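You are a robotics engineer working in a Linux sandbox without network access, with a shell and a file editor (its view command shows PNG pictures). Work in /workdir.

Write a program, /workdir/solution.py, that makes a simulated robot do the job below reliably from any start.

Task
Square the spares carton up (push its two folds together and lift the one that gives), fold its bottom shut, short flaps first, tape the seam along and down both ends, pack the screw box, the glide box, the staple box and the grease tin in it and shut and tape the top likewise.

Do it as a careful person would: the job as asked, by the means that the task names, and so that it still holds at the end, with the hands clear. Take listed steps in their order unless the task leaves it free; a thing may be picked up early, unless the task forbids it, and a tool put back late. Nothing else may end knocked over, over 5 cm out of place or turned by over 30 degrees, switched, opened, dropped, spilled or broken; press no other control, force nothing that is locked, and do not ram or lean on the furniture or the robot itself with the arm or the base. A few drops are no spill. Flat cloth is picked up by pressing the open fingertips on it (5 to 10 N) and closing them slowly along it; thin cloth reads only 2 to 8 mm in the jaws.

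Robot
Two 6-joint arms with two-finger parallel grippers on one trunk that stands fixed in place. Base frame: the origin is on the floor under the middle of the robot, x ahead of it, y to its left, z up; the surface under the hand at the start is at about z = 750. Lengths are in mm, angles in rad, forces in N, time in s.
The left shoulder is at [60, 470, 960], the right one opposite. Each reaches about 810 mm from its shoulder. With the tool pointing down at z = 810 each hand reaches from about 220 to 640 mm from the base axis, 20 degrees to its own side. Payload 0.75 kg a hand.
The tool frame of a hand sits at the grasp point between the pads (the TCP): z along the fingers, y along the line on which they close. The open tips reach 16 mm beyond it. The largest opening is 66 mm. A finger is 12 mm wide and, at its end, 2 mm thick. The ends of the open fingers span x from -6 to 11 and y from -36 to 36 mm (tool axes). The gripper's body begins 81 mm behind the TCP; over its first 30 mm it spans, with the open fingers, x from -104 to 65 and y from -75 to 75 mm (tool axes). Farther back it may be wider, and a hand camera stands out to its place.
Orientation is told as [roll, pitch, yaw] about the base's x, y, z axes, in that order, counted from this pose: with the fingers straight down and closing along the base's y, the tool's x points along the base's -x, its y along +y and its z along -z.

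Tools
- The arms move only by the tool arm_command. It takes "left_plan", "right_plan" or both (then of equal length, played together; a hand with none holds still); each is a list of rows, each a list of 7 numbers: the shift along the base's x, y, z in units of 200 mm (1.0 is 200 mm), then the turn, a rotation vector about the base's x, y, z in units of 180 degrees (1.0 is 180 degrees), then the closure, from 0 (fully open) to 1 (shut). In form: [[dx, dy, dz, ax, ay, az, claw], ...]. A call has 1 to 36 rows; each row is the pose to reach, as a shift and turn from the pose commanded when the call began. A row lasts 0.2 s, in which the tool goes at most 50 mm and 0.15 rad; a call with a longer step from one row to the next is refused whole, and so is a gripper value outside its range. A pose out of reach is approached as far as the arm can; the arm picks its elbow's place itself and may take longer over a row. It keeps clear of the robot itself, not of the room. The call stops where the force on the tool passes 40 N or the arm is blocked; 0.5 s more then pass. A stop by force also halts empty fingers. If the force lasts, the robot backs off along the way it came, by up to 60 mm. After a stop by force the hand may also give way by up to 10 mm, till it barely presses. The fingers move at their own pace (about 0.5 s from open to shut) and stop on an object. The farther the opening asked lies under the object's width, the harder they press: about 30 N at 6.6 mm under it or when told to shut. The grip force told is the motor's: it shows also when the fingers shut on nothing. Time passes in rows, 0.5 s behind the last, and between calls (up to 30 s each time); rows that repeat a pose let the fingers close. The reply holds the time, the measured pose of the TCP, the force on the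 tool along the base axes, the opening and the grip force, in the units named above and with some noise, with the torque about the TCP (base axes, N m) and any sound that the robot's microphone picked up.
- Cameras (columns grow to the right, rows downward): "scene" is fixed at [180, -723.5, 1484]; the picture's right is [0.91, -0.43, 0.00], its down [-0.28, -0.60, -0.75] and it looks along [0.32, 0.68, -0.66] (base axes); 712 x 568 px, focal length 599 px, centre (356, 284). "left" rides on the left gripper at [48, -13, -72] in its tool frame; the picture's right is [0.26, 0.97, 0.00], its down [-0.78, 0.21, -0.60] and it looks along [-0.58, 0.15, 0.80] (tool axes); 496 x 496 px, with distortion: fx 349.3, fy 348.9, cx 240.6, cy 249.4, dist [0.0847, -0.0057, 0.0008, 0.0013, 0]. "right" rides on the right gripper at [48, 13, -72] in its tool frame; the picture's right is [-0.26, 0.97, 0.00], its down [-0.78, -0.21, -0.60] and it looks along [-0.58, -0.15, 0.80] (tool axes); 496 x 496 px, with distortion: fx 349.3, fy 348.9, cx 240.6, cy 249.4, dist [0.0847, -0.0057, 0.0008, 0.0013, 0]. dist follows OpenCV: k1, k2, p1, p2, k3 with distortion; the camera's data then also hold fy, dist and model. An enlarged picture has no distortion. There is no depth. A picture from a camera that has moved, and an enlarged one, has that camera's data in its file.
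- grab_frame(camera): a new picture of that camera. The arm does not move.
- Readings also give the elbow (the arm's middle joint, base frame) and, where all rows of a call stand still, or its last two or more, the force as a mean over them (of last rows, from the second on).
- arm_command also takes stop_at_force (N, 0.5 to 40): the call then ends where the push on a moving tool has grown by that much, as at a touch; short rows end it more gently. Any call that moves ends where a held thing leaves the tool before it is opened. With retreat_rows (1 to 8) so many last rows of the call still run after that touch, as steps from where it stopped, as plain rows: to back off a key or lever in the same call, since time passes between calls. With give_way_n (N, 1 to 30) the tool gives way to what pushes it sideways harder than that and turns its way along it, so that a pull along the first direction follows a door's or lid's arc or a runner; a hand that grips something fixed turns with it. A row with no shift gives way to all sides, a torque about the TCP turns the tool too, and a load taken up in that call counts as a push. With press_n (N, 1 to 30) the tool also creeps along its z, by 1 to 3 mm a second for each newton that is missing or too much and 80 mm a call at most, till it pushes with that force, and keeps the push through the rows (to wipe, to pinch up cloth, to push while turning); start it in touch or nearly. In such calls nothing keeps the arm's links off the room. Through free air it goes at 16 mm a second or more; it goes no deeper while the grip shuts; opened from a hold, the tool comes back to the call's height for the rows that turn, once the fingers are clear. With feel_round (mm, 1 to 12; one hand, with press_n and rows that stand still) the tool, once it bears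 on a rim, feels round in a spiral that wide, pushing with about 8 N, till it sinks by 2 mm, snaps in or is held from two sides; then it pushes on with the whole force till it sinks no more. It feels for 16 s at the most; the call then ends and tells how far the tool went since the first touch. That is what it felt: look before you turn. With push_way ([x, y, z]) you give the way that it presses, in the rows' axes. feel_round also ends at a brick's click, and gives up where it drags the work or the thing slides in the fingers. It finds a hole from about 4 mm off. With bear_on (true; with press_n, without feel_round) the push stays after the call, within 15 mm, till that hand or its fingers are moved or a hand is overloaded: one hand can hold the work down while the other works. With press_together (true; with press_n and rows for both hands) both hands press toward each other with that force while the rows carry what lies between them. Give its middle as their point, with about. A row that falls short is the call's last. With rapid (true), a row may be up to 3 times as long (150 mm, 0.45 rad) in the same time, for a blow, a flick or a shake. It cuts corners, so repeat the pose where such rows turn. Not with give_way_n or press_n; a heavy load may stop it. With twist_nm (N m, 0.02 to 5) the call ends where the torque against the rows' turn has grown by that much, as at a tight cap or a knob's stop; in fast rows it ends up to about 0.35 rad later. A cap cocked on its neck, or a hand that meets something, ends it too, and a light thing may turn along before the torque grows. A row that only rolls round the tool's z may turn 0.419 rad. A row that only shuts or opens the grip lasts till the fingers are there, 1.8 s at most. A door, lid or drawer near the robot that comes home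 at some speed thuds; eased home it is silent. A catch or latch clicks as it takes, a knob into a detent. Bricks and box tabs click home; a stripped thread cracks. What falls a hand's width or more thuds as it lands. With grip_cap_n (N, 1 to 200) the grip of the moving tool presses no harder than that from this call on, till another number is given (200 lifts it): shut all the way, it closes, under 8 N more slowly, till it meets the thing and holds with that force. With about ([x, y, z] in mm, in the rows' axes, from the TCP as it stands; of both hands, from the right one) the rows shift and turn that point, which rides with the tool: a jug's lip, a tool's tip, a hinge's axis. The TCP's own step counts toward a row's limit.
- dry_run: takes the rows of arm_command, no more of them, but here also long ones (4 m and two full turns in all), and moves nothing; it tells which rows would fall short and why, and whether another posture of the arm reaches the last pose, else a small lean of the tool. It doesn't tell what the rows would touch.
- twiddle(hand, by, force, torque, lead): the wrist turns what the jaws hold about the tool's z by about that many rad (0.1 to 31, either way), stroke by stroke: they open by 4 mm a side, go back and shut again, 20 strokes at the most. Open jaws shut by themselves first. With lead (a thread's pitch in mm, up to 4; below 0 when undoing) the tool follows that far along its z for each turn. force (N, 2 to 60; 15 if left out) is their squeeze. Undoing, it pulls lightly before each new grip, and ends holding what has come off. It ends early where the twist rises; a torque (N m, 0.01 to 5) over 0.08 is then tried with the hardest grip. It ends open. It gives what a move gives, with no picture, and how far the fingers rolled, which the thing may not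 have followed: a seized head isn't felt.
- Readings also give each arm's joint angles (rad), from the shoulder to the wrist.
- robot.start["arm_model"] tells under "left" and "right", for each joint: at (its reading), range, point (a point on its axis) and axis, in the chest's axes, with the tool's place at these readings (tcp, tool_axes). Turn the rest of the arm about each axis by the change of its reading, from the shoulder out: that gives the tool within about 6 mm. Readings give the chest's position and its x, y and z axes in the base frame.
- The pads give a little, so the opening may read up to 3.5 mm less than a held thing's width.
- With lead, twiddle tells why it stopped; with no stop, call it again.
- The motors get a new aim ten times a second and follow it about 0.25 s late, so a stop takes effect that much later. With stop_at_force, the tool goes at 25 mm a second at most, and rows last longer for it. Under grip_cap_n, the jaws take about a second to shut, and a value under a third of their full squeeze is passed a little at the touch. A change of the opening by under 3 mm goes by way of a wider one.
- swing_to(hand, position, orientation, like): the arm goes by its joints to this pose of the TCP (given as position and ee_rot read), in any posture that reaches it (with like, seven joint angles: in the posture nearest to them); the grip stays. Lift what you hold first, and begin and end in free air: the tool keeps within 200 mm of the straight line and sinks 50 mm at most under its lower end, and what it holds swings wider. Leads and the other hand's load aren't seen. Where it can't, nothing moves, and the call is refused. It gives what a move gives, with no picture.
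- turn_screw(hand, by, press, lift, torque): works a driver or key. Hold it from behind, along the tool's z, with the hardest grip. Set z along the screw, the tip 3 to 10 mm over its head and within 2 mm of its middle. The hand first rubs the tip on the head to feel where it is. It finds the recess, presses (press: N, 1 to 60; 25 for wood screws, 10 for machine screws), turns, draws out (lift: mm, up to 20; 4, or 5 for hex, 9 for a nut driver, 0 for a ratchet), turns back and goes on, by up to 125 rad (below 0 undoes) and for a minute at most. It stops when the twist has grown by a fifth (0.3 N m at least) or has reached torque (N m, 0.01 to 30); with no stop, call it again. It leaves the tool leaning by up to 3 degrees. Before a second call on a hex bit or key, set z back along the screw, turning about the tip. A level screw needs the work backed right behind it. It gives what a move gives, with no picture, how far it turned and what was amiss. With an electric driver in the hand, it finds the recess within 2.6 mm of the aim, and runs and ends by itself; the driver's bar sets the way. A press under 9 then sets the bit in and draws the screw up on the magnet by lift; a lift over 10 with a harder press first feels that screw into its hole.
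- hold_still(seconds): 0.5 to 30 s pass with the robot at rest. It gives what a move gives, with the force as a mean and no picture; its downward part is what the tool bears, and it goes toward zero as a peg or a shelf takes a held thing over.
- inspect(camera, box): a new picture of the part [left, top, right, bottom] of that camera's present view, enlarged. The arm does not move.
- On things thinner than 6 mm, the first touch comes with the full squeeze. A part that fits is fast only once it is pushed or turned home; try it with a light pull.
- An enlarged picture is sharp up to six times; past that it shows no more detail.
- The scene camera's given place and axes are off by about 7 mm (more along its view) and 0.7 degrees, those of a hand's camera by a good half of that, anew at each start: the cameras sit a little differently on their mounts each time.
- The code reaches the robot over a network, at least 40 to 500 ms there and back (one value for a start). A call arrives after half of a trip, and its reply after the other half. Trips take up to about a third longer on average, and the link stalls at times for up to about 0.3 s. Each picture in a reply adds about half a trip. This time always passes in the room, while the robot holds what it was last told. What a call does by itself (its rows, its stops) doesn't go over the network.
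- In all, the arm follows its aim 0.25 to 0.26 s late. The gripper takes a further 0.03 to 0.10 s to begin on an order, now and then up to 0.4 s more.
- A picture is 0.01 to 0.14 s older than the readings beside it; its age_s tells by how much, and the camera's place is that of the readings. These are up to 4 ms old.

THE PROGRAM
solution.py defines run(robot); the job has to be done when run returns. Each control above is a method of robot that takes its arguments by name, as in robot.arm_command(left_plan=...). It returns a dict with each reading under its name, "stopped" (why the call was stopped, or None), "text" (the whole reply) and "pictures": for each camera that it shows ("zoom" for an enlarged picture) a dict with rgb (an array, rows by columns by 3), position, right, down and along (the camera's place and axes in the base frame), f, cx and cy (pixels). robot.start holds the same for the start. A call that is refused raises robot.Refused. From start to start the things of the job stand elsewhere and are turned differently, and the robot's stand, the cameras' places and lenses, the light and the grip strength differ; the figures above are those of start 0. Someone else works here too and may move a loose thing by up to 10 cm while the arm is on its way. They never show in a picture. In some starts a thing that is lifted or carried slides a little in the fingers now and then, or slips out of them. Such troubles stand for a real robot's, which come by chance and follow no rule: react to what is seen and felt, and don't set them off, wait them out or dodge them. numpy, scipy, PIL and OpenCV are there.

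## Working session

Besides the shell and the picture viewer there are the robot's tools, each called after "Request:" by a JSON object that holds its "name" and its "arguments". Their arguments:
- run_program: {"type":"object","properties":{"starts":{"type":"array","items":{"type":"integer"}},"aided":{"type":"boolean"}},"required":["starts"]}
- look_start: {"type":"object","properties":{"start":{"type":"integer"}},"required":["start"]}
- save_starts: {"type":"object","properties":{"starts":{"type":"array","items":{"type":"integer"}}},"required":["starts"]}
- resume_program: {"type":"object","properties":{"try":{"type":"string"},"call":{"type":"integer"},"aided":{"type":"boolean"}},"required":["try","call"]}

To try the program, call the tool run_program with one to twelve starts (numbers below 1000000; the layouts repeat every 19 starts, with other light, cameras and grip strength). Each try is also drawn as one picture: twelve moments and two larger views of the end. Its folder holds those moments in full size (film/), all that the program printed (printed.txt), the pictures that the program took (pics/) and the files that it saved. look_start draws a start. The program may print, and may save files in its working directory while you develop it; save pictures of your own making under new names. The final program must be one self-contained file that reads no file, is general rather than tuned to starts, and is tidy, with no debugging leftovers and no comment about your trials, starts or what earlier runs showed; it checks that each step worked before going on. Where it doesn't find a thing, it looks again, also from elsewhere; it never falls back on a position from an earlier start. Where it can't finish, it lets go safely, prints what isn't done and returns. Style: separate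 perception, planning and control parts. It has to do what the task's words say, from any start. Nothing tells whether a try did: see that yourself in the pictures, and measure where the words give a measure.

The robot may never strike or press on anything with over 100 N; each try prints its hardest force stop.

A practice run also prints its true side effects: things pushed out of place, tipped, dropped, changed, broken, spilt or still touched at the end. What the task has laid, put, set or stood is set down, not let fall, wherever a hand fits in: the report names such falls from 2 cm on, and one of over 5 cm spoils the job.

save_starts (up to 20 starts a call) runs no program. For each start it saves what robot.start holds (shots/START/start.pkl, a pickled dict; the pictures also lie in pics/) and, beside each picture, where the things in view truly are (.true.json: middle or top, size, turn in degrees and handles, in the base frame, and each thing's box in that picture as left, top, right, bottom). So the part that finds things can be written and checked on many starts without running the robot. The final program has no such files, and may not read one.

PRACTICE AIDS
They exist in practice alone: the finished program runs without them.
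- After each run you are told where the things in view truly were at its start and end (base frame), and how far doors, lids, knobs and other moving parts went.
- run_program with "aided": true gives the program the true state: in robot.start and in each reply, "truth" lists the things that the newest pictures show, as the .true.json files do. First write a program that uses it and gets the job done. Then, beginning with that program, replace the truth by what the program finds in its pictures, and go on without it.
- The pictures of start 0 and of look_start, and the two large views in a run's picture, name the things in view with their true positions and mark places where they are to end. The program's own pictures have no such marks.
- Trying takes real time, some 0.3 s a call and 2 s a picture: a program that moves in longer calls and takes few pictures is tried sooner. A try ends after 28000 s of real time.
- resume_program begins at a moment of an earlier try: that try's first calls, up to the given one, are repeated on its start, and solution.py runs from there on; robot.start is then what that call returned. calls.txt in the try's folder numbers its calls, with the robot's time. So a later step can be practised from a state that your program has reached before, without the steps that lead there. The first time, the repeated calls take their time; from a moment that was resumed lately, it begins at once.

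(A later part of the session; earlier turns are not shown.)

```bash
cd /workdir && cat src/g_arms.py src/h_eyes.py src/i_moves.py
```

```text
# ======================================================================================
# Control: the arms
# ======================================================================================

class Arms:
    """Moves the hands in true coordinates: undoes the zero errors and the joints' lag, and makes the rows."""

    LAG = 6.3e-5  # rad by which a rising joint trails its command, for each mm of lever on it

    def __init__(self, robot):
        self.robot, self.last = robot, robot.start
        self.calibration = Calibration(robot.start)
        self.sent, self.aim, self.rising, self.lead, self.flipped = {}, {}, {}, {}, {}
        self.claw, self.load, self.astray = dict.fromkeys(SIDES, 0.0), dict.fromkeys(SIDES, NOTHING), set()
        for side in SIDES:
            self._rest(side)

    def _rest(self, side):
        """Takes the readings for the command, which is then known only roughly."""
        self.astray.add(side)
        self.sent[side], self.aim[side] = read_pose(self.last, side), joint_angles(self.last, side)
        self.rising[side], self.lead[side], self.flipped[side] = np.zeros(2), np.zeros(6), self.aim[side][4] < 0

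    def _take_reply(self, reply):
        self.last = reply
        why = reply['stopped'] or next((key for key in reply if 'out of reach' in key), None)
        if why:
            for side in SIDES:
                self._rest(side)
            raise (Slip if 'left the tool' in str(why) else Trouble)(why)

    def pose(self, side):
        return self.calibration.hand(side, joint_angles(self.last, side))

    def command(self, side):
        return self.calibration.hand(side, self.aim[side])

    def opening(self, side):
        return self.last[side + '_opening']

    def look(self, side):
        data = self.robot.grab_frame(camera=side)['pictures'][side]
        joints = posture(side, camera_pose(data) @ self.calibration.mount[side].inv(), self.flipped[side])
        return self.calibration.place(Picture(data, side, joints, self.opening(side)))

    def swing(self, side, joints):
        """Goes to these readings of the joints, and so gives the command a known value."""
        goal = forward(side, joints)
        angles = Rotation.from_matrix(goal.R @ TOOL_DOWN).as_euler('xyz')
        self._take_reply(self.robot.swing_to(hand=side, position=goal.p.tolist(), orientation=angles.tolist(),
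                                             like=np.insert(joints, 2, 0).tolist()))
        self._rest(side)
        self.sent[side], self.aim[side] = goal, np.array(joints, float)
        self.astray.remove(side)

    def _lead_rising_joints(self, side, pose):
        """The command that takes the hand on to this pose."""
        q = self.calibration.readings(side, pose, self.flipped[side])
        self.rising[side] = np.clip(self.rising[side] - (q - self.aim[side])[1:3] / 0.004, 0, 1)
        self.aim[side] = q
        lever = (pose.p - 110 * pose.R[:, 2] - SHOULDER[side])[:2] @ vec(math.cos(q[0]), END[side] * math.sin(q[0]))
        levers = vec(lever, lever - 59.5 * math.cos(q[1]) - 300 * math.sin(q[1]))
        return forward(side, np.clip(q - np.r_[0, self.LAG * levers * self.rising[side], 0, 0, 0], *JOINT_RANGE.T))

    @staticmethod
    def _divide(ways, step, twist):
        """Cuts ways of equal length, each with its start, into even steps."""
        steps = {side: [] for side in ways}
        for i in range(len(next(iter(ways.values()))) - 1):
            gaps = [way[i].gap(way[i + 1]) for way in ways.values()]
            n = max(1, math.ceil(max(max(d / step, a / twist) for d, a in gaps)))
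            for side, way in ways.items():
                steps[side] += [way[i].toward(way[i + 1], (k + 1) / n) for k in range(n)]
        return steps

    def _row(self, side, pose):
        base = self.sent[side]
        return np.round(np.r_[(pose.p - base.p) / 200, rotvec(pose.R @ base.R.T) / math.pi, self.claw[side]], 8).tolist()

    @staticmethod
    def _ways(left, right):
        return {side: [way] if isinstance(way, Pose) else list(way) for side, way in zip(SIDES, (left, right)) if way is not None}

    def move(self, left=None, right=None, step=36.0, twist=0.125, claw=None, hold=0, **options):
        """Both hands pass their way points together, and then stand still for so many rows."""
        ways = self._ways(left, right)
        self.lead.update({side: np.zeros(6) for side in ways})
        self.claw.update(claw or {})
        for side in claw or {}:
            ways.setdefault(side, [self.command(side)])
        count = max(len(way) for way in ways.values())
        rows = self._divide({s: [self.command(s)] + way + way[-1:] * (count - len(way)) for s, way in ways.items()}, step, twist)
        rows = self._divide({s: [self.sent[s]] + [self._lead_rising_joints(s, pose) for pose in r] for s, r in rows.items()}, 49, 0.148)
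        rows = {s: r + r[-1:] * hold for s, r in rows.items()}
        while next(iter(rows.values())):
            n = min(next((k for k, pose in enumerate(r[:36]) if self.sent[s].gap(pose)[1] > 2.9), 36) for s, r in rows.items())
            self._take_reply(self.robot.arm_command(**{s + '_plan': [self._row(s, pose) for pose in r[:n]] for s, r in rows.items()}, **options))
            self.sent.update({s: r[:n][-1] for s, r in rows.items()})
            rows = {s: r[n:] for s, r in rows.items()}

    def together(self, pairs, **options):
        self.move(*zip(*pairs), **options)

    def go(self, side, way, **options):
        self.move(**{side: way}, **options)

    def grip(self, side, closure, **options):
        self.move(claw={side: closure}, **options)

    def travel(self, height, left=None, right=None, flipped=False, **options):
        """Goes to the goals over all that is below this height. Wrists flip with the arms drawn back."""
        goals = {side: goal for side, goal in zip(SIDES, (left, right)) if goal}
        flipping = [side for side in goals if self.flipped[side] != flipped]
        if flipping:
            pitch = 0.4 if flipped else -0.4
            self.travel(height, **{side: forward(side, (*PARKED, 0, pitch, 0)) for side in flipping}, flipped=not flipped)
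            for side in flipping:
                self.swing(side, (*PARKED, 0, -pitch, 0))
        for side in sorted(self.astray & set(goals)):
            self.go(side, within_reach(side, lifted(self.command(side), height + 15, self.load[side]), 580))
            self.swing(side, self.aim[side])
        self.move(**{side: way_over(side, self.command(side), goal, flipped, height, self.load[side]) for side, goal in goals.items()}, **options)

    def track(self, left=None, right=None, gain=0.9, again=0, tol=2.0, free=0 * Z, **options):
        """Passes the way points one by one, each led by what the readings have lagged so far, but for the free direction."""
        ways = self._ways(left, right)
        count, leads = len(next(iter(ways.values()))), {side: self.lead[side] for side in ways}
        for i in range(count + again):
            aims, worst = {side: way[min(i, count - 1)] for side, way in ways.items()}, 0
            self.move(**{side: Pose(q.p + leads[side][:3], spin(leads[side][3:]) @ q.R) for side, q in aims.items()}, **options)
            for side, goal in aims.items():
                now = self.pose(side)
                miss = goal.p - now.p - free * ((goal.p - now.p) @ free)
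                lead = leads[side] + gain * np.r_[miss, 0.7 * rotvec(goal.R @ now.R.T)]
                self.lead[side] = leads[side] = np.clip(lead, *np.outer((-1, 1), [30] * 3 + [0.1] * 3))
                worst = max(worst, np.linalg.norm(miss))
            if i >= count - 1 and worst < tol:
                break

    def touch_down(self, depth, **starts):
        """Lowers the hands from these commands till each is held up."""
        for down in range(0, depth + 1, 3):
            self.move(**{side: pose - down * Z for side, pose in starts.items()}, step=4, hold=1)
            starts = {side: pose for side, pose in starts.items() if self.pose(side).p[2] - self.command(side).p[2] < 2.5}
            if not starts:
                return
        raise Trouble('no ground was felt')

    def park(self, height):
        for side in SIDES:
            self.travel(height, **{side: forward(side, (*PARKED, 0, 0.5, 0))})


# ======================================================================================
# Control: looking
# ======================================================================================

class Eyes:
    """Takes the hands to where their cameras see a thing, and finds it. Height is that of the free air."""

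    ANGLES = [(0, 1.0), (-22, 1.1), (18, 1.2)]  # how far round the thing each new look is, and how much farther off

    def __init__(self, arms):
        self.arms, self.pictures = arms, []

    def survey(self, height, shift=0.0):
        """Pictures of the table from many postures, to which the calibration is then fitted."""
        self.pictures = []
        for joints in SURVEY:
            self.arms.travel(height, *(forward(side, np.add(joints, shift)) for side in SIDES), claw=dict.fromkeys(SIDES, 0), hold=1)
            self.pictures += [self.arms.look(side) for side in SIDES]
        self.arms.calibration.fit(self.pictures)
        return self.pictures

    def views(self, height, target, distance, dip, **arounds):
        goals = {side: viewpoint(side, self.arms.calibration.camera[side], target, distance, dip, around) for side, around in arounds.items()}
        self.arms.travel(height, **{side: lifted(goal, height, NOTHING) for side, goal in goals.items()}, claw=dict.fromkeys(goals, 0), hold=1)
        return [self.arms.look(side) for side in goals]

    def find(self, guesses, height, distance, dip, least=1, **arounds):
        """Looks from so many places at least, and from more where the thing isn't surely seen."""
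        self.pictures, found = [], None
        for count, (more, farther) in enumerate(self.ANGLES, 1):
            target = (found or guesses[0]).pose.p
            self.pictures += self.views(height, target, distance * farther, dip, **{side: a + more for side, a in arounds.items()})
            found = recognise(guesses, self.pictures)
            if found and count >= least and (count > 1 or found.match > found.marks[1]):
                return found
        raise Trouble(f'the {guesses[0].name} was not found')

    def confirm(self, shape, side):
        """The thing as this hand sees it from where it is, provided that it is still in its place."""
        self.pictures = [self.arms.look(side)]
        seen = refine(shape, self.pictures)
        if seen.match < 0.8 * shape.marks[0] or shape.pose.gap(seen.pose)[0] > 14:
            raise Trouble(f'the {shape.name} is not where it was seen')
        return seen

    def hold_on_gun(self, height):
        """How the right hand holds the gun, as the left camera sees it."""
        guess = HeldGun(self.arms.pose('right'), GUN_HOLD)
        self.pictures = []
        for around in (-25, 20):
            self.pictures += self.views(height, guess.frame @ vec(-130, 45, 0), 340, 25, left=around)
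        gun = refine(guess, self.pictures, (24, 16, 10, 6, 4, 3, 3))
        if gun.match < gun.marks[0]:
            raise Trouble('the tape gun does not sit in the hand as it should')
        return gun.hold


# ======================================================================================
# Control: the moves. Height is that of the free air, and box is the standing carton's pose.
# ======================================================================================

def meet_folds(arms, height, folds, higher):
    """Feels for the table beside the folds, and sets the fingertips at their hinges. Gives the commands in the carton's frame."""
    arms.travel(height, folds.left(folds.LEFT - 14, 60), folds.right(folds.RIGHT + 14, 60), claw={'left': 1, 'right': 0})
    arms.move(folds.left(folds.LEFT - 14, 20), folds.right(folds.RIGHT + 14, 20), step=20)
    arms.touch_down(18, left=folds.left(folds.LEFT - 14, 7.5), right=folds.right(folds.RIGHT + 14, 6.7))
    folds.floor = {'left': (arms.pose('left') @ folds.left_tip)[2] - TABLE - 1.5, 'right': (arms.pose('right') @ folds.RIGHT_TIP)[2] - TABLE - 0.7}
    arms.move(folds.left(folds.LEFT - 14, 12), folds.right(folds.RIGHT + 14, 20), step=10)
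    if max(folds.floor.values()) > 4.5:
        raise Trouble('a finger has come down on something other than the table')
    arms.track(folds.left(folds.LEFT - 7, 2.8), folds.right(folds.RIGHT + 7, 9 + higher), again=4, tol=0.9, gain=0.7, step=5)
    arms.move(arms.command('left') + 7 * folds.along, arms.command('right') - 7 * folds.along, step=3)
    return [folds.flat.inv() @ arms.command(side) for side in SIDES]


def lift_fold(arms, folds, left, right):
    """Pushes the folds together, slides the carton clear of what stands behind it, and lifts the right fold."""
    push = 15.0
    arms.together([folds.pinching(left, right, force) for force in np.linspace(0, 9, 5)], step=8, hold=1)
    arms.together([folds.pinching(left, right, 9, 0, folds.flat.toward(folds.goal, share) + rise * Z)
                   for share, rise in ((0.1, 2), (0.4, 3), (0.7, 3), (1, 2), (1, 0))], step=7)
    folds.flat = folds.goal
    arms.together([folds.pinching(left, right, force) for force in (11, 13, push)], step=8, hold=2)
    flat = folds.span(arms.pose('left'), arms.pose('right'))
    if flat[0] > folds.RIGHT - folds.LEFT - 12:
        arms.together([folds.pinching(left, right, push, rise) for rise in (3, 6, 9, 12, 16, 22, 30, 38, 46, 54, 62)], step=9, hold=1)
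        change = folds.span(arms.pose('left'), arms.pose('right')) - flat
        if change[2] > 52 and -8 < change[0] + WIDTH - math.sqrt(max(WIDTH ** 2 - (change[2] + 5) ** 2, 0)) < 4.5:
            return
        arms.together([folds.pinching(left, right, push, rise) for rise in (30, 8)], step=9)
    arms.together([folds.pinching(left, right, force) for force in (push / 2, 0)]
                  + [(folds.flat @ (left + vec(-15, 0, 5)), folds.flat @ (right + vec(15, 0, 5)))], step=9)
    raise Trouble('the fold has not given')


def meet_corners(arms, height, folds, angle):
    """Puts the fingers back on a carton that has stayed half open."""
    left, right = folds.left(folds.LEFT, 4), folds.corner(angle, 0, rise=-4)
    arms.travel(height, left - 14 * folds.along + 25 * Z, right + 20 * folds.along + 25 * Z, claw={'left': 1, 'right': 0})
    arms.track(left - 8 * folds.along, right + 10 * folds.along, again=2, step=10)


def overbend(arms, folds, first):
    """Takes the end walls from this angle far past square, since they spring back."""
    pushes = [(angle, np.interp(angle, (28, 70), (13, 4.5))) for angle in np.r_[np.arange(first, 77, 4), 78]]
    arms.together([(pushing('left', folds.left(folds.LEFT, 3, max(0, angle - 40) / 4), push * folds.along, folds.left_tip),
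                    folds.corner(angle, push)) for angle, push in pushes], step=10)
    arms.go('right', [folds.corner(78, 5, press) for press in (6, 11, 15)], step=4, hold=1)
    arms.go('left', [folds.left(folds.LEFT - 20, 40, 10), folds.left(folds.LEFT - 150, 230, 10)])
    arms.go('right', [folds.corner(angle, np.interp(angle, (90, 115), (5, 2)), np.interp(angle, (100, 125), (15, 6)))
                      for angle in range(81, 136, 3)], step=10, hold=2)
    arms.go('right', [folds.corner(angle, 0, 0, 141 - angle) for angle in range(135, 85, -9)], step=14)


def carry(arms, height, way):
    """Clasps the carton by its end walls and sets it down elsewhere, or rolled over by a quarter."""
    start, end, force = way.start, way.end, 12.0
    arms.travel(height, *(pose + 40 * Z for pose in way.hands(start, 40)), flipped=True, claw=dict.fromkeys(SIDES, 0))
    arms.together([way.hands(start, 18)])
    arms.track(*way.hands(start, 8), again=1, step=10)
    arms.together([way.pressing(start, f) for f in np.linspace(0, force, 6)], step=8, hold=1)
    if not way.holds(start, arms.pose('left'), arms.pose('right')):
        arms.together([way.hands(start, 0), way.hands(start, 40)], step=14)
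        raise Trouble('the carton is not between the hands')
    arms.together([way.pressing(pose, force) for pose in way.over()], step=24, twist=0.09)
    arms.together([way.pressing(pose, force) for pose in way.down()], step=12, hold=1)
    arms.together([way.pressing(end, f) for f in np.linspace(force, 0, 4)] + [way.hands(end, 25)], step=10)
    arms.together([[pose + 50 * Z for pose in way.hands(end, 45)]])


def drag(arms, height, box, goal):
    """Slides the open, empty carton by its short flaps."""
    arms.travel(height, *(astride_short_flap(box, side) + 50 * Z for side in SIDES), claw=dict.fromkeys(SIDES, 0))
    arms.track(*([astride_short_flap(box, side) + rise * Z for rise in (30, 0)] for side in SIDES), step=20)
    arms.move(claw=dict.fromkeys(SIDES, 1), hold=3)
    arms.move(*([astride_short_flap(box.toward(goal, share), side) for share in (0.35, 0.7, 1)] for side in SIDES), step=12, hold=1)
    arms.move(claw=dict.fromkeys(SIDES, 0), hold=2)


def splay_long_flaps(arms, height, carton, angle):
    """Bends both long flaps outward, so that the hand fits between them."""
    box, first = carton.pose, -16 - max(0, carton.flaps[2:].max())
    arms.travel(height, *(inside_long_flap(box, side, first) + 55 * Z for side in SIDES), claw=dict.fromkeys(SIDES, 1))
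    arms.track(*([inside_long_flap(box, side, first) + rise * Z for rise in (35, 0)] for side in SIDES))
    arms.move(*([inside_long_flap(box, side, a, np.clip(a / 2, 0, 6)) for a in np.linspace(-8, angle, 7)] for side in SIDES), step=10, hold=1)
    arms.move(*([inside_long_flap(box, side, 20), inside_long_flap(box, side, 0) + 80 * Z] for side in SIDES), step=20)


def fold_short_flaps(arms, height, box, packed):
    """Pushes both short flaps in and pinches them toward their walls, so that they spring back to level.

    Over the stacks there is no room for that: there the left hand stays on its flap."""
    way = [(160, 170, 32), (135, 108, 30), (100, 106, 28), (70, 92, 24), (66, 60, 18), (66, 8, 15)]
    ways = {side: [on_short_flap(box, side, *point) for point in way] for side in SIDES}
    if packed:
        ways['left'] = [holding_short_flap(box, *point) for point in way[:-1] + [(62, 50, 18)]]
    arms.travel(height, *(ways[side][0] for side in SIDES), claw=dict.fromkeys(SIDES, 0))
    arms.track(*(ways[side][1:] for side in SIDES), step=14)
    if packed:
        arms.go('left', pushing('left', holding_short_flap(box, 62, 46, 18) + arms.lead['left'][:3] * (1, 1, 0), -14 * Z, (3, 33, 16)), step=6)
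    sides = SIDES[packed:]
    arms.move(**{side: on_short_flap(box, side, 102, 0, 14, 0) for side in sides}, step=8)
    for closure in (0.68, 0.68, 0):
        with contextlib.suppress(Slip):  # a flap that slides on a pad is taken for a thing that was held
            arms.move(claw=dict.fromkeys(sides, closure))
    arms.move(**{side: [on_short_flap(box, side, *point) for point in ((72, 25, 15), (72, 75, 24), (85, 150, 34))] for side in sides}, step=25)


def bend_long_flaps(arms, height, carton, sides, last):
    """Bends these long flaps in as far as this angle, and lets them spring back."""
    box, first = carton.pose, carton.flaps[2:].min() - 14
    outside = {side: on_long_flap(box, side, first) - END[side] * 18 * box.R[:, 1] for side in sides}
    arms.travel(height, **{side: outside[side] + 50 * Z for side in sides}, claw=dict.fromkeys(sides, 1))
    arms.track(**outside, again=1)
    across, leads = box.R[:, 1], dict.fromkeys(sides, 0.0)
    for angle in np.r_[np.arange(first + 4, last - 4, 7), last]:
        force = np.interp(angle - first, (10, 22, 40), (0, 5, 6.5))
        arms.move(**{side: on_long_flap(box + leads[side] * across, side, angle, force) for side in sides}, step=12)
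        for side in sides:
            leads[side] += 0.7 * cos(angle) * (on_long_flap(box, side, angle) @ FINGERTIP - arms.pose(side) @ FINGERTIP) @ across
    arms.move(**{side: finger(box, side, (25, 40, 145), 50) for side in sides}, step=20, hold=1)


def fold_long_flaps(arms, height, carton, holding):
    """Bends both at once, so that the pushes cancel. The near one first takes over a short flap that is held."""
    if holding:
        bend_long_flaps(arms, height, carton, ['right'], 66)
        arms.go('left', [holding_short_flap(carton.pose, 66, 70, 18), holding_short_flap(carton.pose, 85, 160, 32)], step=20)
    bend_long_flaps(arms, height, carton, SIDES, 88)


def check_grip(arms, side, width):
    if not width - 5.5 < arms.opening(side) < width + 3:
        raise Slip(f'the {side} hand does not hold it')


def take_gun(arms, gun):
    """From above it, grips the handle lightly and lifts it about the nose, till the handle's end bears on the hand."""
    grip = gun @ gun_grip(8)
    arms.track(right=[grip + 15 * Z, grip], step=12, again=1)
    arms.grip('right', 1, hold=5, grip_cap_n=12)
    check_grip(arms, 'right', 23)
    arms.load['right'] = GUN_HOLD.inv() @ GUN_POINTS
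    held, nose = arms.command('right'), gun @ vec(0, 0, -29)
    way = [Pose(held.turned(gun.R[:, 1], angle, nose).p, held.R) for angle in (15, 30, 45)]
    arms.go('right', way + [way[-1] + 50 * Z], step=15, hold=3)
    arms.grip('right', 1, hold=3, grip_cap_n=200)
    check_grip(arms, 'right', 23)


def put_gun(arms, height, gun, hold):
    """Sets the nose down where it lay, and lowers the handle about it."""
    grip, nose = gun @ gun_grip(8), gun @ vec(0, 0, -29)
    slant = math.degrees(math.atan2(hold.R[0, 2], -hold.R[2, 2]))
    way = [Pose(grip.toward(gun @ hold, share).turned(gun.R[:, 1], share * (slant - 8), nose).p, grip.R) for share in np.linspace(1, 0, 6)]
    arms.travel(height, right=way[0] + 100 * Z)
    arms.track(right=[way[0] + 60 * Z, way[0] + 12 * Z], step=20)
    arms.go('right', way[0], step=6)
    arms.grip('right', 1, hold=2, grip_cap_n=12)
    arms.go('right', way[1:], step=12, hold=1)
    arms.grip('right', 0.3, hold=2, grip_cap_n=200)
    arms.load['right'] = NOTHING
    arms.go('right', arms.command('right') + 100 * Z, claw={'right': 0})


def hold_down(arms, height, pose, claw, force):
    """The left fingertips come down on the long flaps and bear on them."""
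    arms.travel(height, left=pose + 85 * Z, claw={'left': claw})
    arms.track(left=[pose + 60 * Z, pose + 25 * Z], step=14, free=Z)
    arms.go('left', [pushing('left', pose, -f * Z, FINGERTIP) for f in (force / 3, force)], step=12, hold=1)


def roll_along(arms, strip, *ways):
    for way in ways:
        arms.go('right', strip.hands(way), step=12)
        strip.steer(way[-1], arms.pose('right'))


def lay_strip(arms, strip):
    """The left hand holds the flaps down ahead of the roller, and from halfway on beside the seam."""
    roll_along(arms, strip, strip.NEAR[:2], strip.NEAR[1:], strip.UP[:2], strip.UP[1:], strip.OVER, strip.FIRST_HALF[:2], strip.FIRST_HALF[1:])
    beside = finger(strip.box, 'left', (60, 57, strip.TOP), 48, swing=-60)
    arms.go('left', arms.pose('left') + 40 * Z, step=15)
    hold_down(arms, beside.p[2] + 40, beside, 0.4, 18)
    roll_along(arms, strip, strip.SECOND_HALF[:2], strip.SECOND_HALF[1:], strip.ROUND[:-1], strip.ROUND[-2:],
               strip.DOWN[:2], strip.DOWN[1:], strip.CUT[:2], strip.CUT[1:], strip.AWAY)


def take_item(arms, side, item, hold):
    """From above it."""
    hand = item.pose @ hold
    arms.track(**{side: hand + 24 * Z}, again=1, tol=1.5, step=20)
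    arms.track(**{side: hand}, step=12)
    arms.grip(side, 1, hold=2)
    check_grip(arms, side, item.size[1])
    arms.go(side, hand + 70 * Z, step=20)
    check_grip(arms, side, item.size[1])
    arms.load[side] = hold.inv() @ block(item.size)


def set_down(arms, side, hand, *approach):
    """Lets go once the load is borne. Tells how far above its place that was."""
    arms.track(**{side: [*approach, hand + 14 * Z]}, step=20, free=Z)
    try:
        arms.touch_down(12, **{side: hand + arms.lead[side][:3] + 9 * Z})
    except Trouble:
        if arms.pose(side).p[2] > hand.p[2] + 8:
            raise
    return arms.pose(side).p[2] - hand.p[2]


def release(arms, side, *away):
    arms.grip(side, 0, hold=1)
    arms.load[side] = NOTHING
    arms.go(side, away, step=25)
```

```bash
cd /workdir && cat src/j_job.py; cat dev/spy.py; cat b.sh l.sh; sed -n 175,217p src/b_camera.py
```

```text
# ======================================================================================
# The job
# ======================================================================================

class Job:
    """Each step is tried until a fresh look shows it done."""

    TRIES = 6

    def __init__(self, robot):
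        self.arms = Arms(robot)
        self.eyes, self.troubles = Eyes(self.arms), (Trouble, robot.Refused)
        self.carton = self.bench = self.gun = self.gun_home = self.held = None
        self.hoped, self.items, self.packed, self.hold, self.taped = [], {}, [], GUN_HOLD, False

    def steps(self):
        """For each step: its name, what it takes, and what shows that it is done."""
        placed = (self.place, lambda: self.bench.is_work_place(self.carton.pose))
        fold, tape, splay = (self.in_place(work) for work in (self.fold, self.tape, self.splay))
        return [('find the things', self.take_stock, lambda: self.gun and len(self.items) == len(ITEMS)),
                ('square the carton up', self.square_up, lambda: 74 < self.carton.corner < 104),
                ('stand it bottom up', self.roll, lambda: not self.carton.lying),
                ('place it for folding', *placed),
                ('fold the bottom shut', fold, lambda: self.carton.flaps[2:].min() > 33),
                ('tape the bottom', tape, lambda: self.taped),
                ('lay it on its side', self.roll, lambda: self.carton.lying),
                ('stand it upright', self.roll, lambda: not self.carton.lying),
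                ('place it for packing', *placed),
                ('open its flaps wide', splay, lambda: self.carton.flaps[2:].max() < -11),
                *((f'pack the {name}', self.in_place(lambda _, name=name: self.pack(name)), lambda name=name: name in self.packed) for name in STACKS),
                ('fold the top shut', fold, lambda: self.carton.flaps[2:].min() > 33),
                ('tape the top', tape, lambda: self.taped)]

    def in_place(self, work):
        """This work, unless the carton has first to be brought back to where the hands can do it."""
        return lambda count: (work if self.bench.is_work_place(self.carton.pose, 2.4) else self.place)(count)

    def run(self):
        steps = self.steps()
        while steps and self.attempt(*steps[0]):
            steps.pop(0)
        self.let_go()
        print('Not done: ' + ', '.join(step[0] for step in steps) if steps else 'The carton is packed, shut and taped.')

    def attempt(self, name, work, is_done):
        fresh = True
        for count in range(self.TRIES):
            try:
                if not fresh:
                    self.see_carton()
                if is_done():
                    return True
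                work(count)
                self.see_carton()
                fresh = True
            except self.troubles as trouble:
                print(f'Trouble on try {count + 1} to {name}: {trouble}')
                self.let_go()
                fresh = self.carton is None
        return fresh and is_done()

    @property
    def height(self):
        """Where the free air begins."""
        return max([STAND_TOP + 60] + [carton.top + 25 for carton in [self.carton, *self.hoped] if carton])

    def obstacles(self, but=None):
        return [*self.bench.behind, self.gun, *(item for name, item in self.items.items() if name != but and name not in self.packed)]

    def let_go(self):
        """Sets down what is held, and draws the hands back."""
        arms = self.arms
        for _ in range(3):
            try:
                empty = [side for side in SIDES if not len(arms.load[side]) or arms.opening(side) < 12]
                arms.load.update(dict.fromkeys(empty, NOTHING))
                arms.move(*(within_reach(side, arms.pose(side) + 30 * Z, 590) for side in SIDES), claw=dict.fromkeys(empty, 0), step=15, grip_cap_n=200)
                for side in set(SIDES) - set(empty):
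                    if self.held:
                        self.leave_on_stand(side, *self.held)
                    else:
                        put_gun(arms, self.height, self.gun_home, self.hold)
                return arms.park(self.height)
            except self.troubles as trouble:
                print(f'Trouble in letting go: {trouble}')

    def see_carton(self):
        self.carton = self.eyes.find([*self.hoped, self.carton], self.height, 430, 52, left=0, right=30)
        self.hoped = []
        self.taped = self.carton.flaps.min() > 80 and min(tape_cover(self.carton, self.eyes.pictures) - vec(0.75, 0.5, 0.5)) > 0

    def see_item(self, guess, side):
        self.items[guess.name] = self.eyes.find([guess], self.height, 270, 68, **{side: 0})
        return self.items[guess.name]

    def take_stock(self, count):
        """Calibrates the arms, and finds the carton, the items and the gun."""
        arms, eyes = self.arms, self.eyes
        for side in SIDES:
            arms.swing(side, SURVEY[0])
        pictures = eyes.survey(self.height - 20, 0.06 * count * (-1) ** count)
        flat = discover(Carton(0, 0, -90, True, False, 2), pictures)
        if not flat or arms.calibration.doubt > 4:
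            raise Trouble('the flat carton was not found')
        for _ in range(2):
            arms.calibration.anchor(flat, pictures)
            flat = refine(flat.opened(2), pictures)
        self.carton, self.bench = flat, Bench(flat.opened(90).pose)
        for side, shapes in (('left', [Item(name, 0, 0, TABLE + 3.5) for name in ITEMS]), ('right', [Gun(0, 0, TABLE, 0)])):
            for off in (330, 420, 250):
                pictures += eyes.views(self.height, flat.pose @ vec(END[side] * off - 60, 0, 20), 400, 62, **{side: 0})
                found = {shape.name: discover(shape, pictures) for shape in shapes}
                if all(found.values()):
                    break
            self.gun = found.pop(Gun.name, self.gun)
            self.items.update({name: item for name, item in found.items() if item})

    def square_up(self, count):
        folds, corner = Folds(self.carton, self.bench.free_x, self.obstacles()), self.carton.corner
        self.hoped = [self.carton.opened(angle) for angle in (85, 65, 45, 20)]
        if corner < 12:
            hands = meet_folds(self.arms, STAND_TOP + 40, folds, (0, -1.2, 1.2)[count % 3])
            self.hoped = [self.carton.opened(90).moved(folds.goal).opened(angle) for angle in (85, 65, 45, 20, 2)]
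            lift_fold(self.arms, folds, *hands)
        else:
            meet_corners(self.arms, self.height, folds, corner)
        overbend(self.arms, folds, 30 if corner < 12 else min(corner, 74))

    def roll(self, _):
        rolled = self.carton.rolled()
        way = Carrying(self.carton, self.bench.resting_places(rolled.pose.p[2], rolled.lying), self.obstacles(), self.bench.rolling)
        height, self.hoped = self.height, [rolled.moved(way.goal), self.carton.moved(way.goal)]
        carry(self.arms, height, way)

    def place(self, _):
        goals = self.bench.work_places(self.carton.pose.p[2])
        if self.carton.lower_shut and self.carton.flaps.max() < 15:
            self.hoped = [self.carton.moved(goals[0])]
            drag(self.arms, self.height, self.carton.pose, goals[0])
        else:
            way = Carrying(self.carton, goals, self.obstacles())
            self.hoped = [self.carton.moved(way.goal)]
            carry(self.arms, self.height, way)

    def splay(self, count):
        self.hoped = [self.carton.with_flaps(0, 0, -19, -19)]
        splay_long_flaps(self.arms, self.height, self.carton, 40 + 4 * count)

    def fold(self, _):
        """The long flaps follow only once the short ones are seen to be in."""
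        packed, long = bool(self.packed), self.carton.flaps[2:]
        shorts_first = long.max() < 15
        if shorts_first:
            height, self.hoped = self.height, [self.carton.with_flaps(90, 90, *long)]
            fold_short_flaps(self.arms, height, self.carton.pose, packed)
            self.carton = self.eyes.find(self.hoped, height, 430, 52, **({'right': 30} if packed else {'left': 0, 'right': 30}))
            if min(short_flap_angle(self.carton, side, self.eyes.pictures) for side in SIDES[packed:]) < 74:
                raise Trouble('a short flap has not stayed in')
        self.hoped = [self.carton.with_flaps(70 if packed else 88, 88, 47, 47)]
        fold_long_flaps(self.arms, self.height, self.carton, packed and shorts_first)

    def tape(self, count):
        arms, eyes = self.arms, self.eyes
        self.gun = eyes.find([self.gun], self.height, 360, 66, right=0)
        if count == 0 or not self.gun_home:
            self.gun_home = gun_to_take(self.gun.frame, arms.calibration)
        arms.travel(self.height, right=gun_to_take(self.gun.frame, arms.calibration) @ gun_grip(8) + 55 * Z, hold=1)
        self.held, self.hold = None, GUN_HOLD
        take_gun(arms, gun_to_take(eyes.confirm(self.gun, 'right').frame, arms.calibration))
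        strip = Strip(self.carton.pose, self.hold)
        arms.travel(self.height, right=strip.hand(*strip.ABOVE), hold=1)
        strip.hold = self.hold = eyes.hold_on_gun(self.height)
        self.carton = eyes.find([self.carton], self.height, 400, 52, left=0)
        if self.carton.pose.gap(strip.box)[0] > 8:
            raise Trouble('the carton has been moved')
        arms.travel(self.height, right=strip.hand(*strip.NEAR[0]))
        self.hoped = [self.carton.with_flaps(90, 90, 90, 90)]
        hold_down(arms, self.height, finger(strip.box, 'left', (25, 0, strip.TOP), 44), 0, 16)
        lay_strip(arms, strip)
        arms.move(arms.pose('left') + 100 * Z, arms.pose('right') + 130 * Z)
        arms.move(arms.command('left') + vec(-30, 130, 70), strip.hand(*strip.ABOVE), claw={'left': 0})
        put_gun(arms, self.height, self.gun_home, self.hold)

    def take(self, side, item, hold):
        self.arms.travel(self.height, **{side: item.pose @ hold + 45 * Z}, hold=1)
        item = self.eyes.confirm(item, side)
        self.held = item.name, hold
        take_item(self.arms, side, item, hold)

    def leave_on_stand(self, side, name, hold):
        hand = on_stand(name, side).pose @ hold
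        self.arms.travel(self.height, **{side: hand + 50 * Z})
        self.items[name] = on_stand(name, 'right')
        set_down(self.arms, side, hand, hand + 30 * Z)
        release(self.arms, side, hand + 60 * Z, hand + vec(100, -250 * END[side], 160))

    def pack(self, name):
        """The left hand brings the item to the stand between the arms, and the right one from there into the carton."""
        arms, box = self.arms, self.carton.pose
        if self.items[name].state[2] < STAND_TOP - 30:
            item, hold = pick(self.see_item(self.items[name], 'left'), self.obstacles(but=name))
            self.take('left', item, hold)
            self.leave_on_stand('left', name, hold)
        item, goal = self.see_item(self.items[name], 'right'), in_carton(name, box)
        item.state[3] = -90 + wrap(item.state[3] + 90, 180) * (not item.round)
        hold = item_grip(item, STACKS[name][2])
        self.take('right', item, hold)
        hand, room = goal.pose @ hold, 14 * box.R[:, 0]
        above = lifted(hand + room, self.height, arms.load['right'])
        arms.travel(self.height, right=above)
        if set_down(arms, 'right', hand, above.toward(hand + room, 0.4), hand + room + 35 * Z) > 14:
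            raise Trouble(f'the {name} has caught on something')
        release(arms, 'right', hand + 30 * Z, above)
        self.items[name] = goal
        self.items[name] = self.eyes.confirm(goal, 'right')
        self.packed.append(name)


def run(robot):
    Job(robot).run()
import traceback, time as _time
def _st(s):
    return '%s [%s] m=%.2f d=%.1f' % (s.name, r0(s.state), s.match, s.doubt) + (' %s%s' % ('L' if s.lying else 'S', 'c' if s.lower_shut else 'o') if isinstance(s, Carton) else '')
def _true(s):
    T = {t['name'].replace('spares carton ', ''): t for t in Ear.last.get('truth', [])} if hasattr(Ear, 'last') else {}
    T = {**TRUTH, **T}
    try:
        if isinstance(s, Carton):
            l, r = (vec(*T[n]['centre']) for n in ('left wall', 'right wall'))
            return ' | true %s yaw %.0f' % (r0((l + r) / 2), bearing(r - l)) + ' ' + ' '.join('%s%.0f' % (''.join(w[0] for w in n.split()), t['now']) for n, t in T.items() if 'now' in t and abs(t['now']) > 2.5 and ('flap' in n or n == 'left wall'))
        if isinstance(s, Item):
            t = T[s.name]; return ' | true %s yaw %.0f' % (r0(t['centre']), t['yaw'] + 90 * (t['size'][1] > t['size'][0]))
        if isinstance(s, Gun):
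            g = T['red tape gun']; return ' | true %s yaw %.1f' % (r0((level(*g['centre'], g['yaw']) @ Pose((141.5, -50.5, 0)) @ Gun.ROLL)), g['yaw'])
    except KeyError: pass
    return ''
def _wrap(owner, name, after=None, before=None):
    get, put = ((lambda: owner[name]), (lambda f: owner.__setitem__(name, f))) if isinstance(owner, dict) else ((lambda: getattr(owner, name)), (lambda f: setattr(owner, name, f)))
    f = get()
    def g(*a, **k):
        if before: before(*a, **k)
        out = f(*a, **k)
        if after: after(out, *a, **k)
        return out
    put(g)
G = globals()
def _now(): return 't=%.0f c=%d' % (Ear.A.last['t'], Ear.calls)
SNAP = True
def _snap(tag):
    if SNAP: last = Ear.last; scene(tag); Ear.last = last
_wrap(G, 'recognise', lambda out, g, p: log('    see', _st(out) + _true(out) if out else 'NOTHING ' + _st(g[0]), _now()))
_wrap(G, 'discover', lambda out, g, p: log('    disc', _st(out) + _true(out) if out else 'NOTHING ' + g.name))
_wrap(Eyes, 'confirm', lambda out, *a: log('    conf', _st(out) + _true(out), _now()))
_wrap(Eyes, 'hold_on_gun', lambda out, *a: log('    hold', r1(out.p), r1(np.degrees(rotvec((out @ GUN_HOLD.inv()).R))), _now()))
_wrap(Eyes, 'survey', lambda out, e, *a: log('    survey doubt %.1f' % e.arms.calibration.doubt, _now()))
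_wrap(G, 'tape_cover', lambda out, *a: log('    cover', np.round(out, 2).tolist()))
_wrap(Strip, 'steer', lambda out, s, point, hand: log('      strip', r0(point), 'lead', r0(s.lead), 'F', r0(force(Ear.A, 'right') @ s.box.R)))
for _n in ('lift_fold', 'overbend', 'carry', 'drag', 'splay_long_flaps', 'fold_short_flaps', 'fold_long_flaps', 'take_gun', 'lay_strip', 'put_gun', 'set_down'):
    _wrap(G, _n, lambda out, *a, _n=_n, **k: (log('   ', _n, 'done', '' if out is None else r1(out), r1(list(a[1].floor.values())) if _n == 'lift_fold' else '', _now()), _snap(_n)))
def _attempt(self, name, work, is_done, _f=Job.attempt):
    def work2(count):
        log('==', name, count, _now())
        try: work(count)
        except self.troubles as e:
            log('   TROUBLE', repr(e)[:150], _now(), '@', ' < '.join('%s:%d' % (f.name, f.lineno) for f in traceback.extract_tb(e.__traceback__)[::-1] if f.name not in ('g', 'work2', '_take_reply', 'call'))[:150]); note(self.arms, '    '); _snap('trouble'); raise
    return _f(self, name, work2, is_done)
Job.attempt = _attempt
def run(robot):
    job = Job(Ear(robot)); Ear.A = job.arms; Ear.job = job
    try:
        if 'main' not in G and 'STEPS' in G: steps = job.steps()[:STEPS]; job.steps = lambda: list(steps)
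        main(job) if 'main' in G else job.run()
    except Exception:
        log(traceback.format_exc()[-1500:])
    log('END', _now())
_wrap(G, 'short_flap_angle', lambda out, c, side, p: log('    short', side, out))
WATCH = {}
import sys as _sys
def _watch(out, arms, *a, **k):
    f = _sys._getframe(); names = []
    while f: names.append(f.f_code.co_name); f = f.f_back
    hit = next((n for n in names if n in WATCH and n != 'parts'), None)
    if hit and 'travel' not in names:
        K = Ear.job.carton.pose; s = '      %s' % _now()
        for h in SIDES:
            s += ' | %s e=%s F=%s o=%.0f' % (r0(K.inv() @ (arms.pose(h) @ vec(3, 0, 16))), r0((arms.pose(h).p - arms.command(h).p) @ K.R), r0(force(arms, h) @ K.R), arms.opening(h))
        if WATCH[hit]:
            _snap('w_' + hit); s += ' || ' + ' '.join('%s%.0f(%s)' % (''.join(w[0] for w in n.split()), t['now'], r0(K.inv() @ vec(*t['centre']))) for n, t in TRUTH.items() if n in WATCH.get('parts', ()))
        log(s)
_wrap(Arms, 'move', _watch)
def _pack(o):
    if isinstance(o, (Shape, Pose, Bench, SimpleNamespace, Calibration)): return ('@', type(o).__name__, _pack(vars(o)))
    if isinstance(o, dict): return {k: _pack(v) for k, v in o.items()}
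    if isinstance(o, (list, tuple)): return type(o)(_pack(v) for v in o)
    return o
def _unpack(o):
    if isinstance(o, tuple) and len(o) == 3 and isinstance(o[0], str) and o[0] == '@':
        x = G[o[1]].__new__(G[o[1]]); vars(x).update(_unpack(o[2])); return x
    if isinstance(o, dict): return {k: _unpack(v) for k, v in o.items()}
    if isinstance(o, (list, tuple)): return type(o)(_unpack(v) for v in o)
    return o
def _save(job, name, *a):
    st = {'step': name, 'job': _pack({k: v for k, v in vars(job).items() if k not in ('arms', 'eyes', 'troubles', 'steps')}),
          'arms': _pack({k: v for k, v in vars(job.arms).items() if k != 'robot' and k != 'last'}), 'last': {k: v for k, v in job.arms.last.items() if k not in ('pictures', 'truth')}, 'truth': dict(TRUTH)}
    pickle.dump(st, open('state_%d.pkl' % Ear.calls, 'wb'))
_wrap(Job, 'attempt', before=_save)
def resume(job, blob, call):
    import base64, zlib
    st = pickle.loads(zlib.decompress(base64.b85decode(blob))); Ear.calls = call
    vars(job).update(_unpack(st['job'])); vars(job.arms).update(_unpack(st['arms'])); job.arms.last = st['last']; TRUTH.update(st['truth'])
    steps = job.steps(); steps = steps[[s[0] for s in steps].index(st['step']):]
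    steps = steps[:G.get('STEPS', 99)]; job.steps = lambda: list(steps)
    job.arms.astray = set(getattr(job.arms, 'astray', ()))
    job.run()
Job.TRIES = 3
def true_gun(G0):
    from scipy.optimize import least_squares
    g = TRUTH['red tape gun']
    def make(x): return Pose(G0.p + x[:3], spin(x[3:] / 100) @ G0.R)
    def res(x):
        T = make(x); yaw = math.radians(g['yaw'])
        return np.r_[T @ vec(-141.5, 50.5, 0) - g['centre'], T @ vec(-234.5, 33, 0) - g['handles'][0], math.degrees(math.acos(T.R[2, 2])) - g['tilt'],
                     57 * (T.R[1, 0] * math.cos(yaw) - T.R[0, 0] * math.sin(yaw)), x[3:] * .03]
    return make(least_squares(res, np.zeros(6)).x)
def _tlog(out, S, point, hand):
    if not G.get('TLOG'): return
    _snap('tape'); l, r = (vec(*TRUTH[n]['centre']) for n in ('left wall', 'right wall')); K = level(*(l + r) / 2, bearing(r - l))
    B = hand @ S.hold.inv(); T = K.inv() @ true_gun(B); top = vec(0, 0, 51.5); z = T.R[:, 2]; want = S.bearing(*point) @ S.hold.inv()
    log('          want', r0(S.box.inv() @ want.p - top), 'read', r0(S.box.inv() @ B.p - top), 'TRUE', r0(T.p - top), 'lean %.0f yaw %.1f tilt %.1f' % (math.degrees(math.atan2(-T.R[0, 0], -T.R[2, 0])), math.degrees(math.asin(z[0])), math.degrees(math.asin(z[2]))),
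        'slip', r0(np.degrees(rotvec(B.R.T @ K.R @ T.R))), 'box', r0(S.box.inv() @ K.p), '%.1f' % (K.yaw - S.box.yaw), 'L', r0(force(Ear.A, 'left') @ K.R))
_wrap(Strip, 'steer', _tlog)
#!/bin/bash
cd /workdir; cat src/*.py dev/dbg.py "$@" > solution.py; python3 -m py_compile solution.py
#!/bin/bash
# l.sh [lines] : logs of the last run, all starts
cd /workdir; n=$(ls runs | tail -1 | cut -d_ -f1); for d in runs/${n}_*; do echo "== $d $(tail -1 $d/calls.txt | cut -c1-30)"; grep -v '^CAL' $d/log.txt | tail -n ${1:-999} | cut -c1-${W:-170}; tail -n 4 $d/printed.txt | cut -c1-200; done; date
            place, axes = np.array([e.p for e in eyes]), np.array([e.R for e in eyes])
            return 350 * self._skew(place[second] - place[first], np.einsum('nij,nj->ni', axes[first], u),
                                    np.einsum('nij,nj->ni', axes[second], v))

        x, unity = 0 * self.SPREAD, np.eye(len(self.SPREAD))
        for scale in np.r_[np.geomspace(12, 0.5, 10), [0.5] * 3]:
            miss = misses(x)
            slope = np.column_stack([(misses(x + 1e-4 * e) - miss) / 1e-4 for e in unity])
            step, self.sureness = robust_step(slope, -miss, 1, 2 * scale, unity, x, 1)
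            x = x + step
        self.assume(x)
        self._balance(pictures)
        for picture in pictures:
            self.place(picture)

    def anchor(self, shape, pictures):
        """Corrects the errors till this shape, of known size and height, fits all pictures alike."""
        parts, errors, n = shape.parts(), self.errors, len(self.errors)
        outlines = [Outline(parts, picture) for picture in pictures]
        gaps, plain = np.concatenate([outline.edges(parts, 6) for outline in outlines], axis=1)

        def places(x):
            self.assume(errors + x[:n])
            moved = shape.like(shape.state + x[n:] * shape.spread).parts()
            for picture in pictures:
                picture.eye = self.eye(picture)
            return np.concatenate([outline.across(moved) for outline in outlines])

        prior = np.eye(n + len(shape.spread))
        here = places(0 * prior[0])
        slope = np.column_stack([(places(1e-3 * e) - here) / 1e-3 for e in prior])
        prior[:n, :n] = self.sureness
        places(robust_step(slope, gaps, plain, 2.0, prior, 0 * prior[0])[0])
        for picture in pictures:
            self.place(picture)

    @property
    def doubt(self):
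        """How unsure the hands' places remain, in mm."""
        doubts = (np.sqrt(np.diag(np.linalg.inv(self.sureness))) * self.SPREAD).reshape(2, -1)
        return np.linalg.norm(doubts[:, :5] * [500, 500, 350, 200, 200], axis=1).max()
```

```bash
cd /workdir && cat res.py; cat dev/dbg.py; ls runs/077_start0 runs/077_start13 runs/077_start2 runs/077_start15 | grep -v jpg | tr '\n' ' '
```

```text
# res.py run call : writes /tmp/r.py which resumes the job at that saved state
import sys,pickle,zlib,base64,glob
d=glob.glob(f'/workdir/runs/{sys.argv[1]}*')[0]; c=int(sys.argv[2])
enc=lambda b: repr(base64.b85encode(zlib.compress(b)))
st=pickle.load(open(d+'/start.pkl','rb')); st['pictures']={k:{a:b for a,b in v.items() if a!='rgb'} for k,v in st['pictures'].items()}
open('/tmp/r.py','w').write(f"START = {enc(pickle.dumps(st))}\ndef main(job): resume(job, {enc(open(f'{d}/state_{c}.pkl','rb').read())}, {c})\n")
print(d, pickle.load(open(f'{d}/state_{c}.pkl','rb'))['step'])
import pickle
LOG = open('log.txt', 'w')
def log(*a):
    print(*a, file=LOG, flush=True)
def r1(v):
    return np.round(np.asarray(v, float), 1).tolist()
def r0(v):
    return ','.join('%d' % round(x) for x in v)
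def force(A, s): return np.array(A.last.get(s + '_mean force', A.last[s + '_ft_force']))
def note(A, tag, sides=SIDES):
    s = '%s t=%.0f' % (tag, A.last['t'])
    for h in sides:
        m, c = A.pose(h), A.command(h)
        s += ' | %s p=%s e=%s a=%.1f F=%s o=%.1f' % (h[0], r0(m.p), r0(m.p - c.p), np.degrees(m.gap(c)[1]), r0(force(A, h)), A.opening(h))
    log(s)
TRUTH = {}
class Ear:
    A = None; calls = 0
    def __init__(self, robot):
        self.r = robot; self.start = dict(robot.start); self.Refused = robot.Refused; Ear.E = self
        Ear.take(robot.start)
        if 'START' in globals(): self.start = pickle.loads(__import__('zlib').decompress(__import__('base64').b85decode(START)))
        pickle.dump(self.start, open('start.pkl', 'wb'))
    @staticmethod
    def take(r): TRUTH.update({t['name'].replace('spares carton ', ''): t for t in r.get('truth', [])})
    def __getattr__(self, name):
        f = getattr(self.r, name)
        def call(**k):
            out = Ear.last = f(**k); Ear.take(out); Ear.calls += 1
            rec = {a: b for a, b in out.items() if a != 'text'}
            if 'pictures' in rec: rec['pictures'] = {n: {**p, 'rgb': cv2.imencode('.png', p['rgb'])[1]} for n, p in rec['pictures'].items()}
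            with open('rec.pkl', 'ab') as fh:
                pickle.dump((name, k, rec, {s: (c.p, c.R) for s, c in Ear.A.sent.items()}, Ear.A.calibration.errors), fh)
            for l in out['text'].split('\n'):
                if l.startswith('heard'): log('      ~', '%.1f' % out['t'], l)
            if out.get('stopped'): log('      ! stopped', '%.1f' % out['t'], str(out['stopped'])[:120])
            for key in out:
                if 'out of reach' in key: log('      ! ', key, str(out[key])[:100])
            return out
        return call
def scene(tag=''):
    scene.n = getattr(scene, 'n', 0) + 1
    cv2.imwrite('v%02d_%s.jpg' % (scene.n, tag), Ear.E.grab_frame(camera='scene')['pictures']['scene']['rgb'][:, :, ::-1], [1, 92])
```

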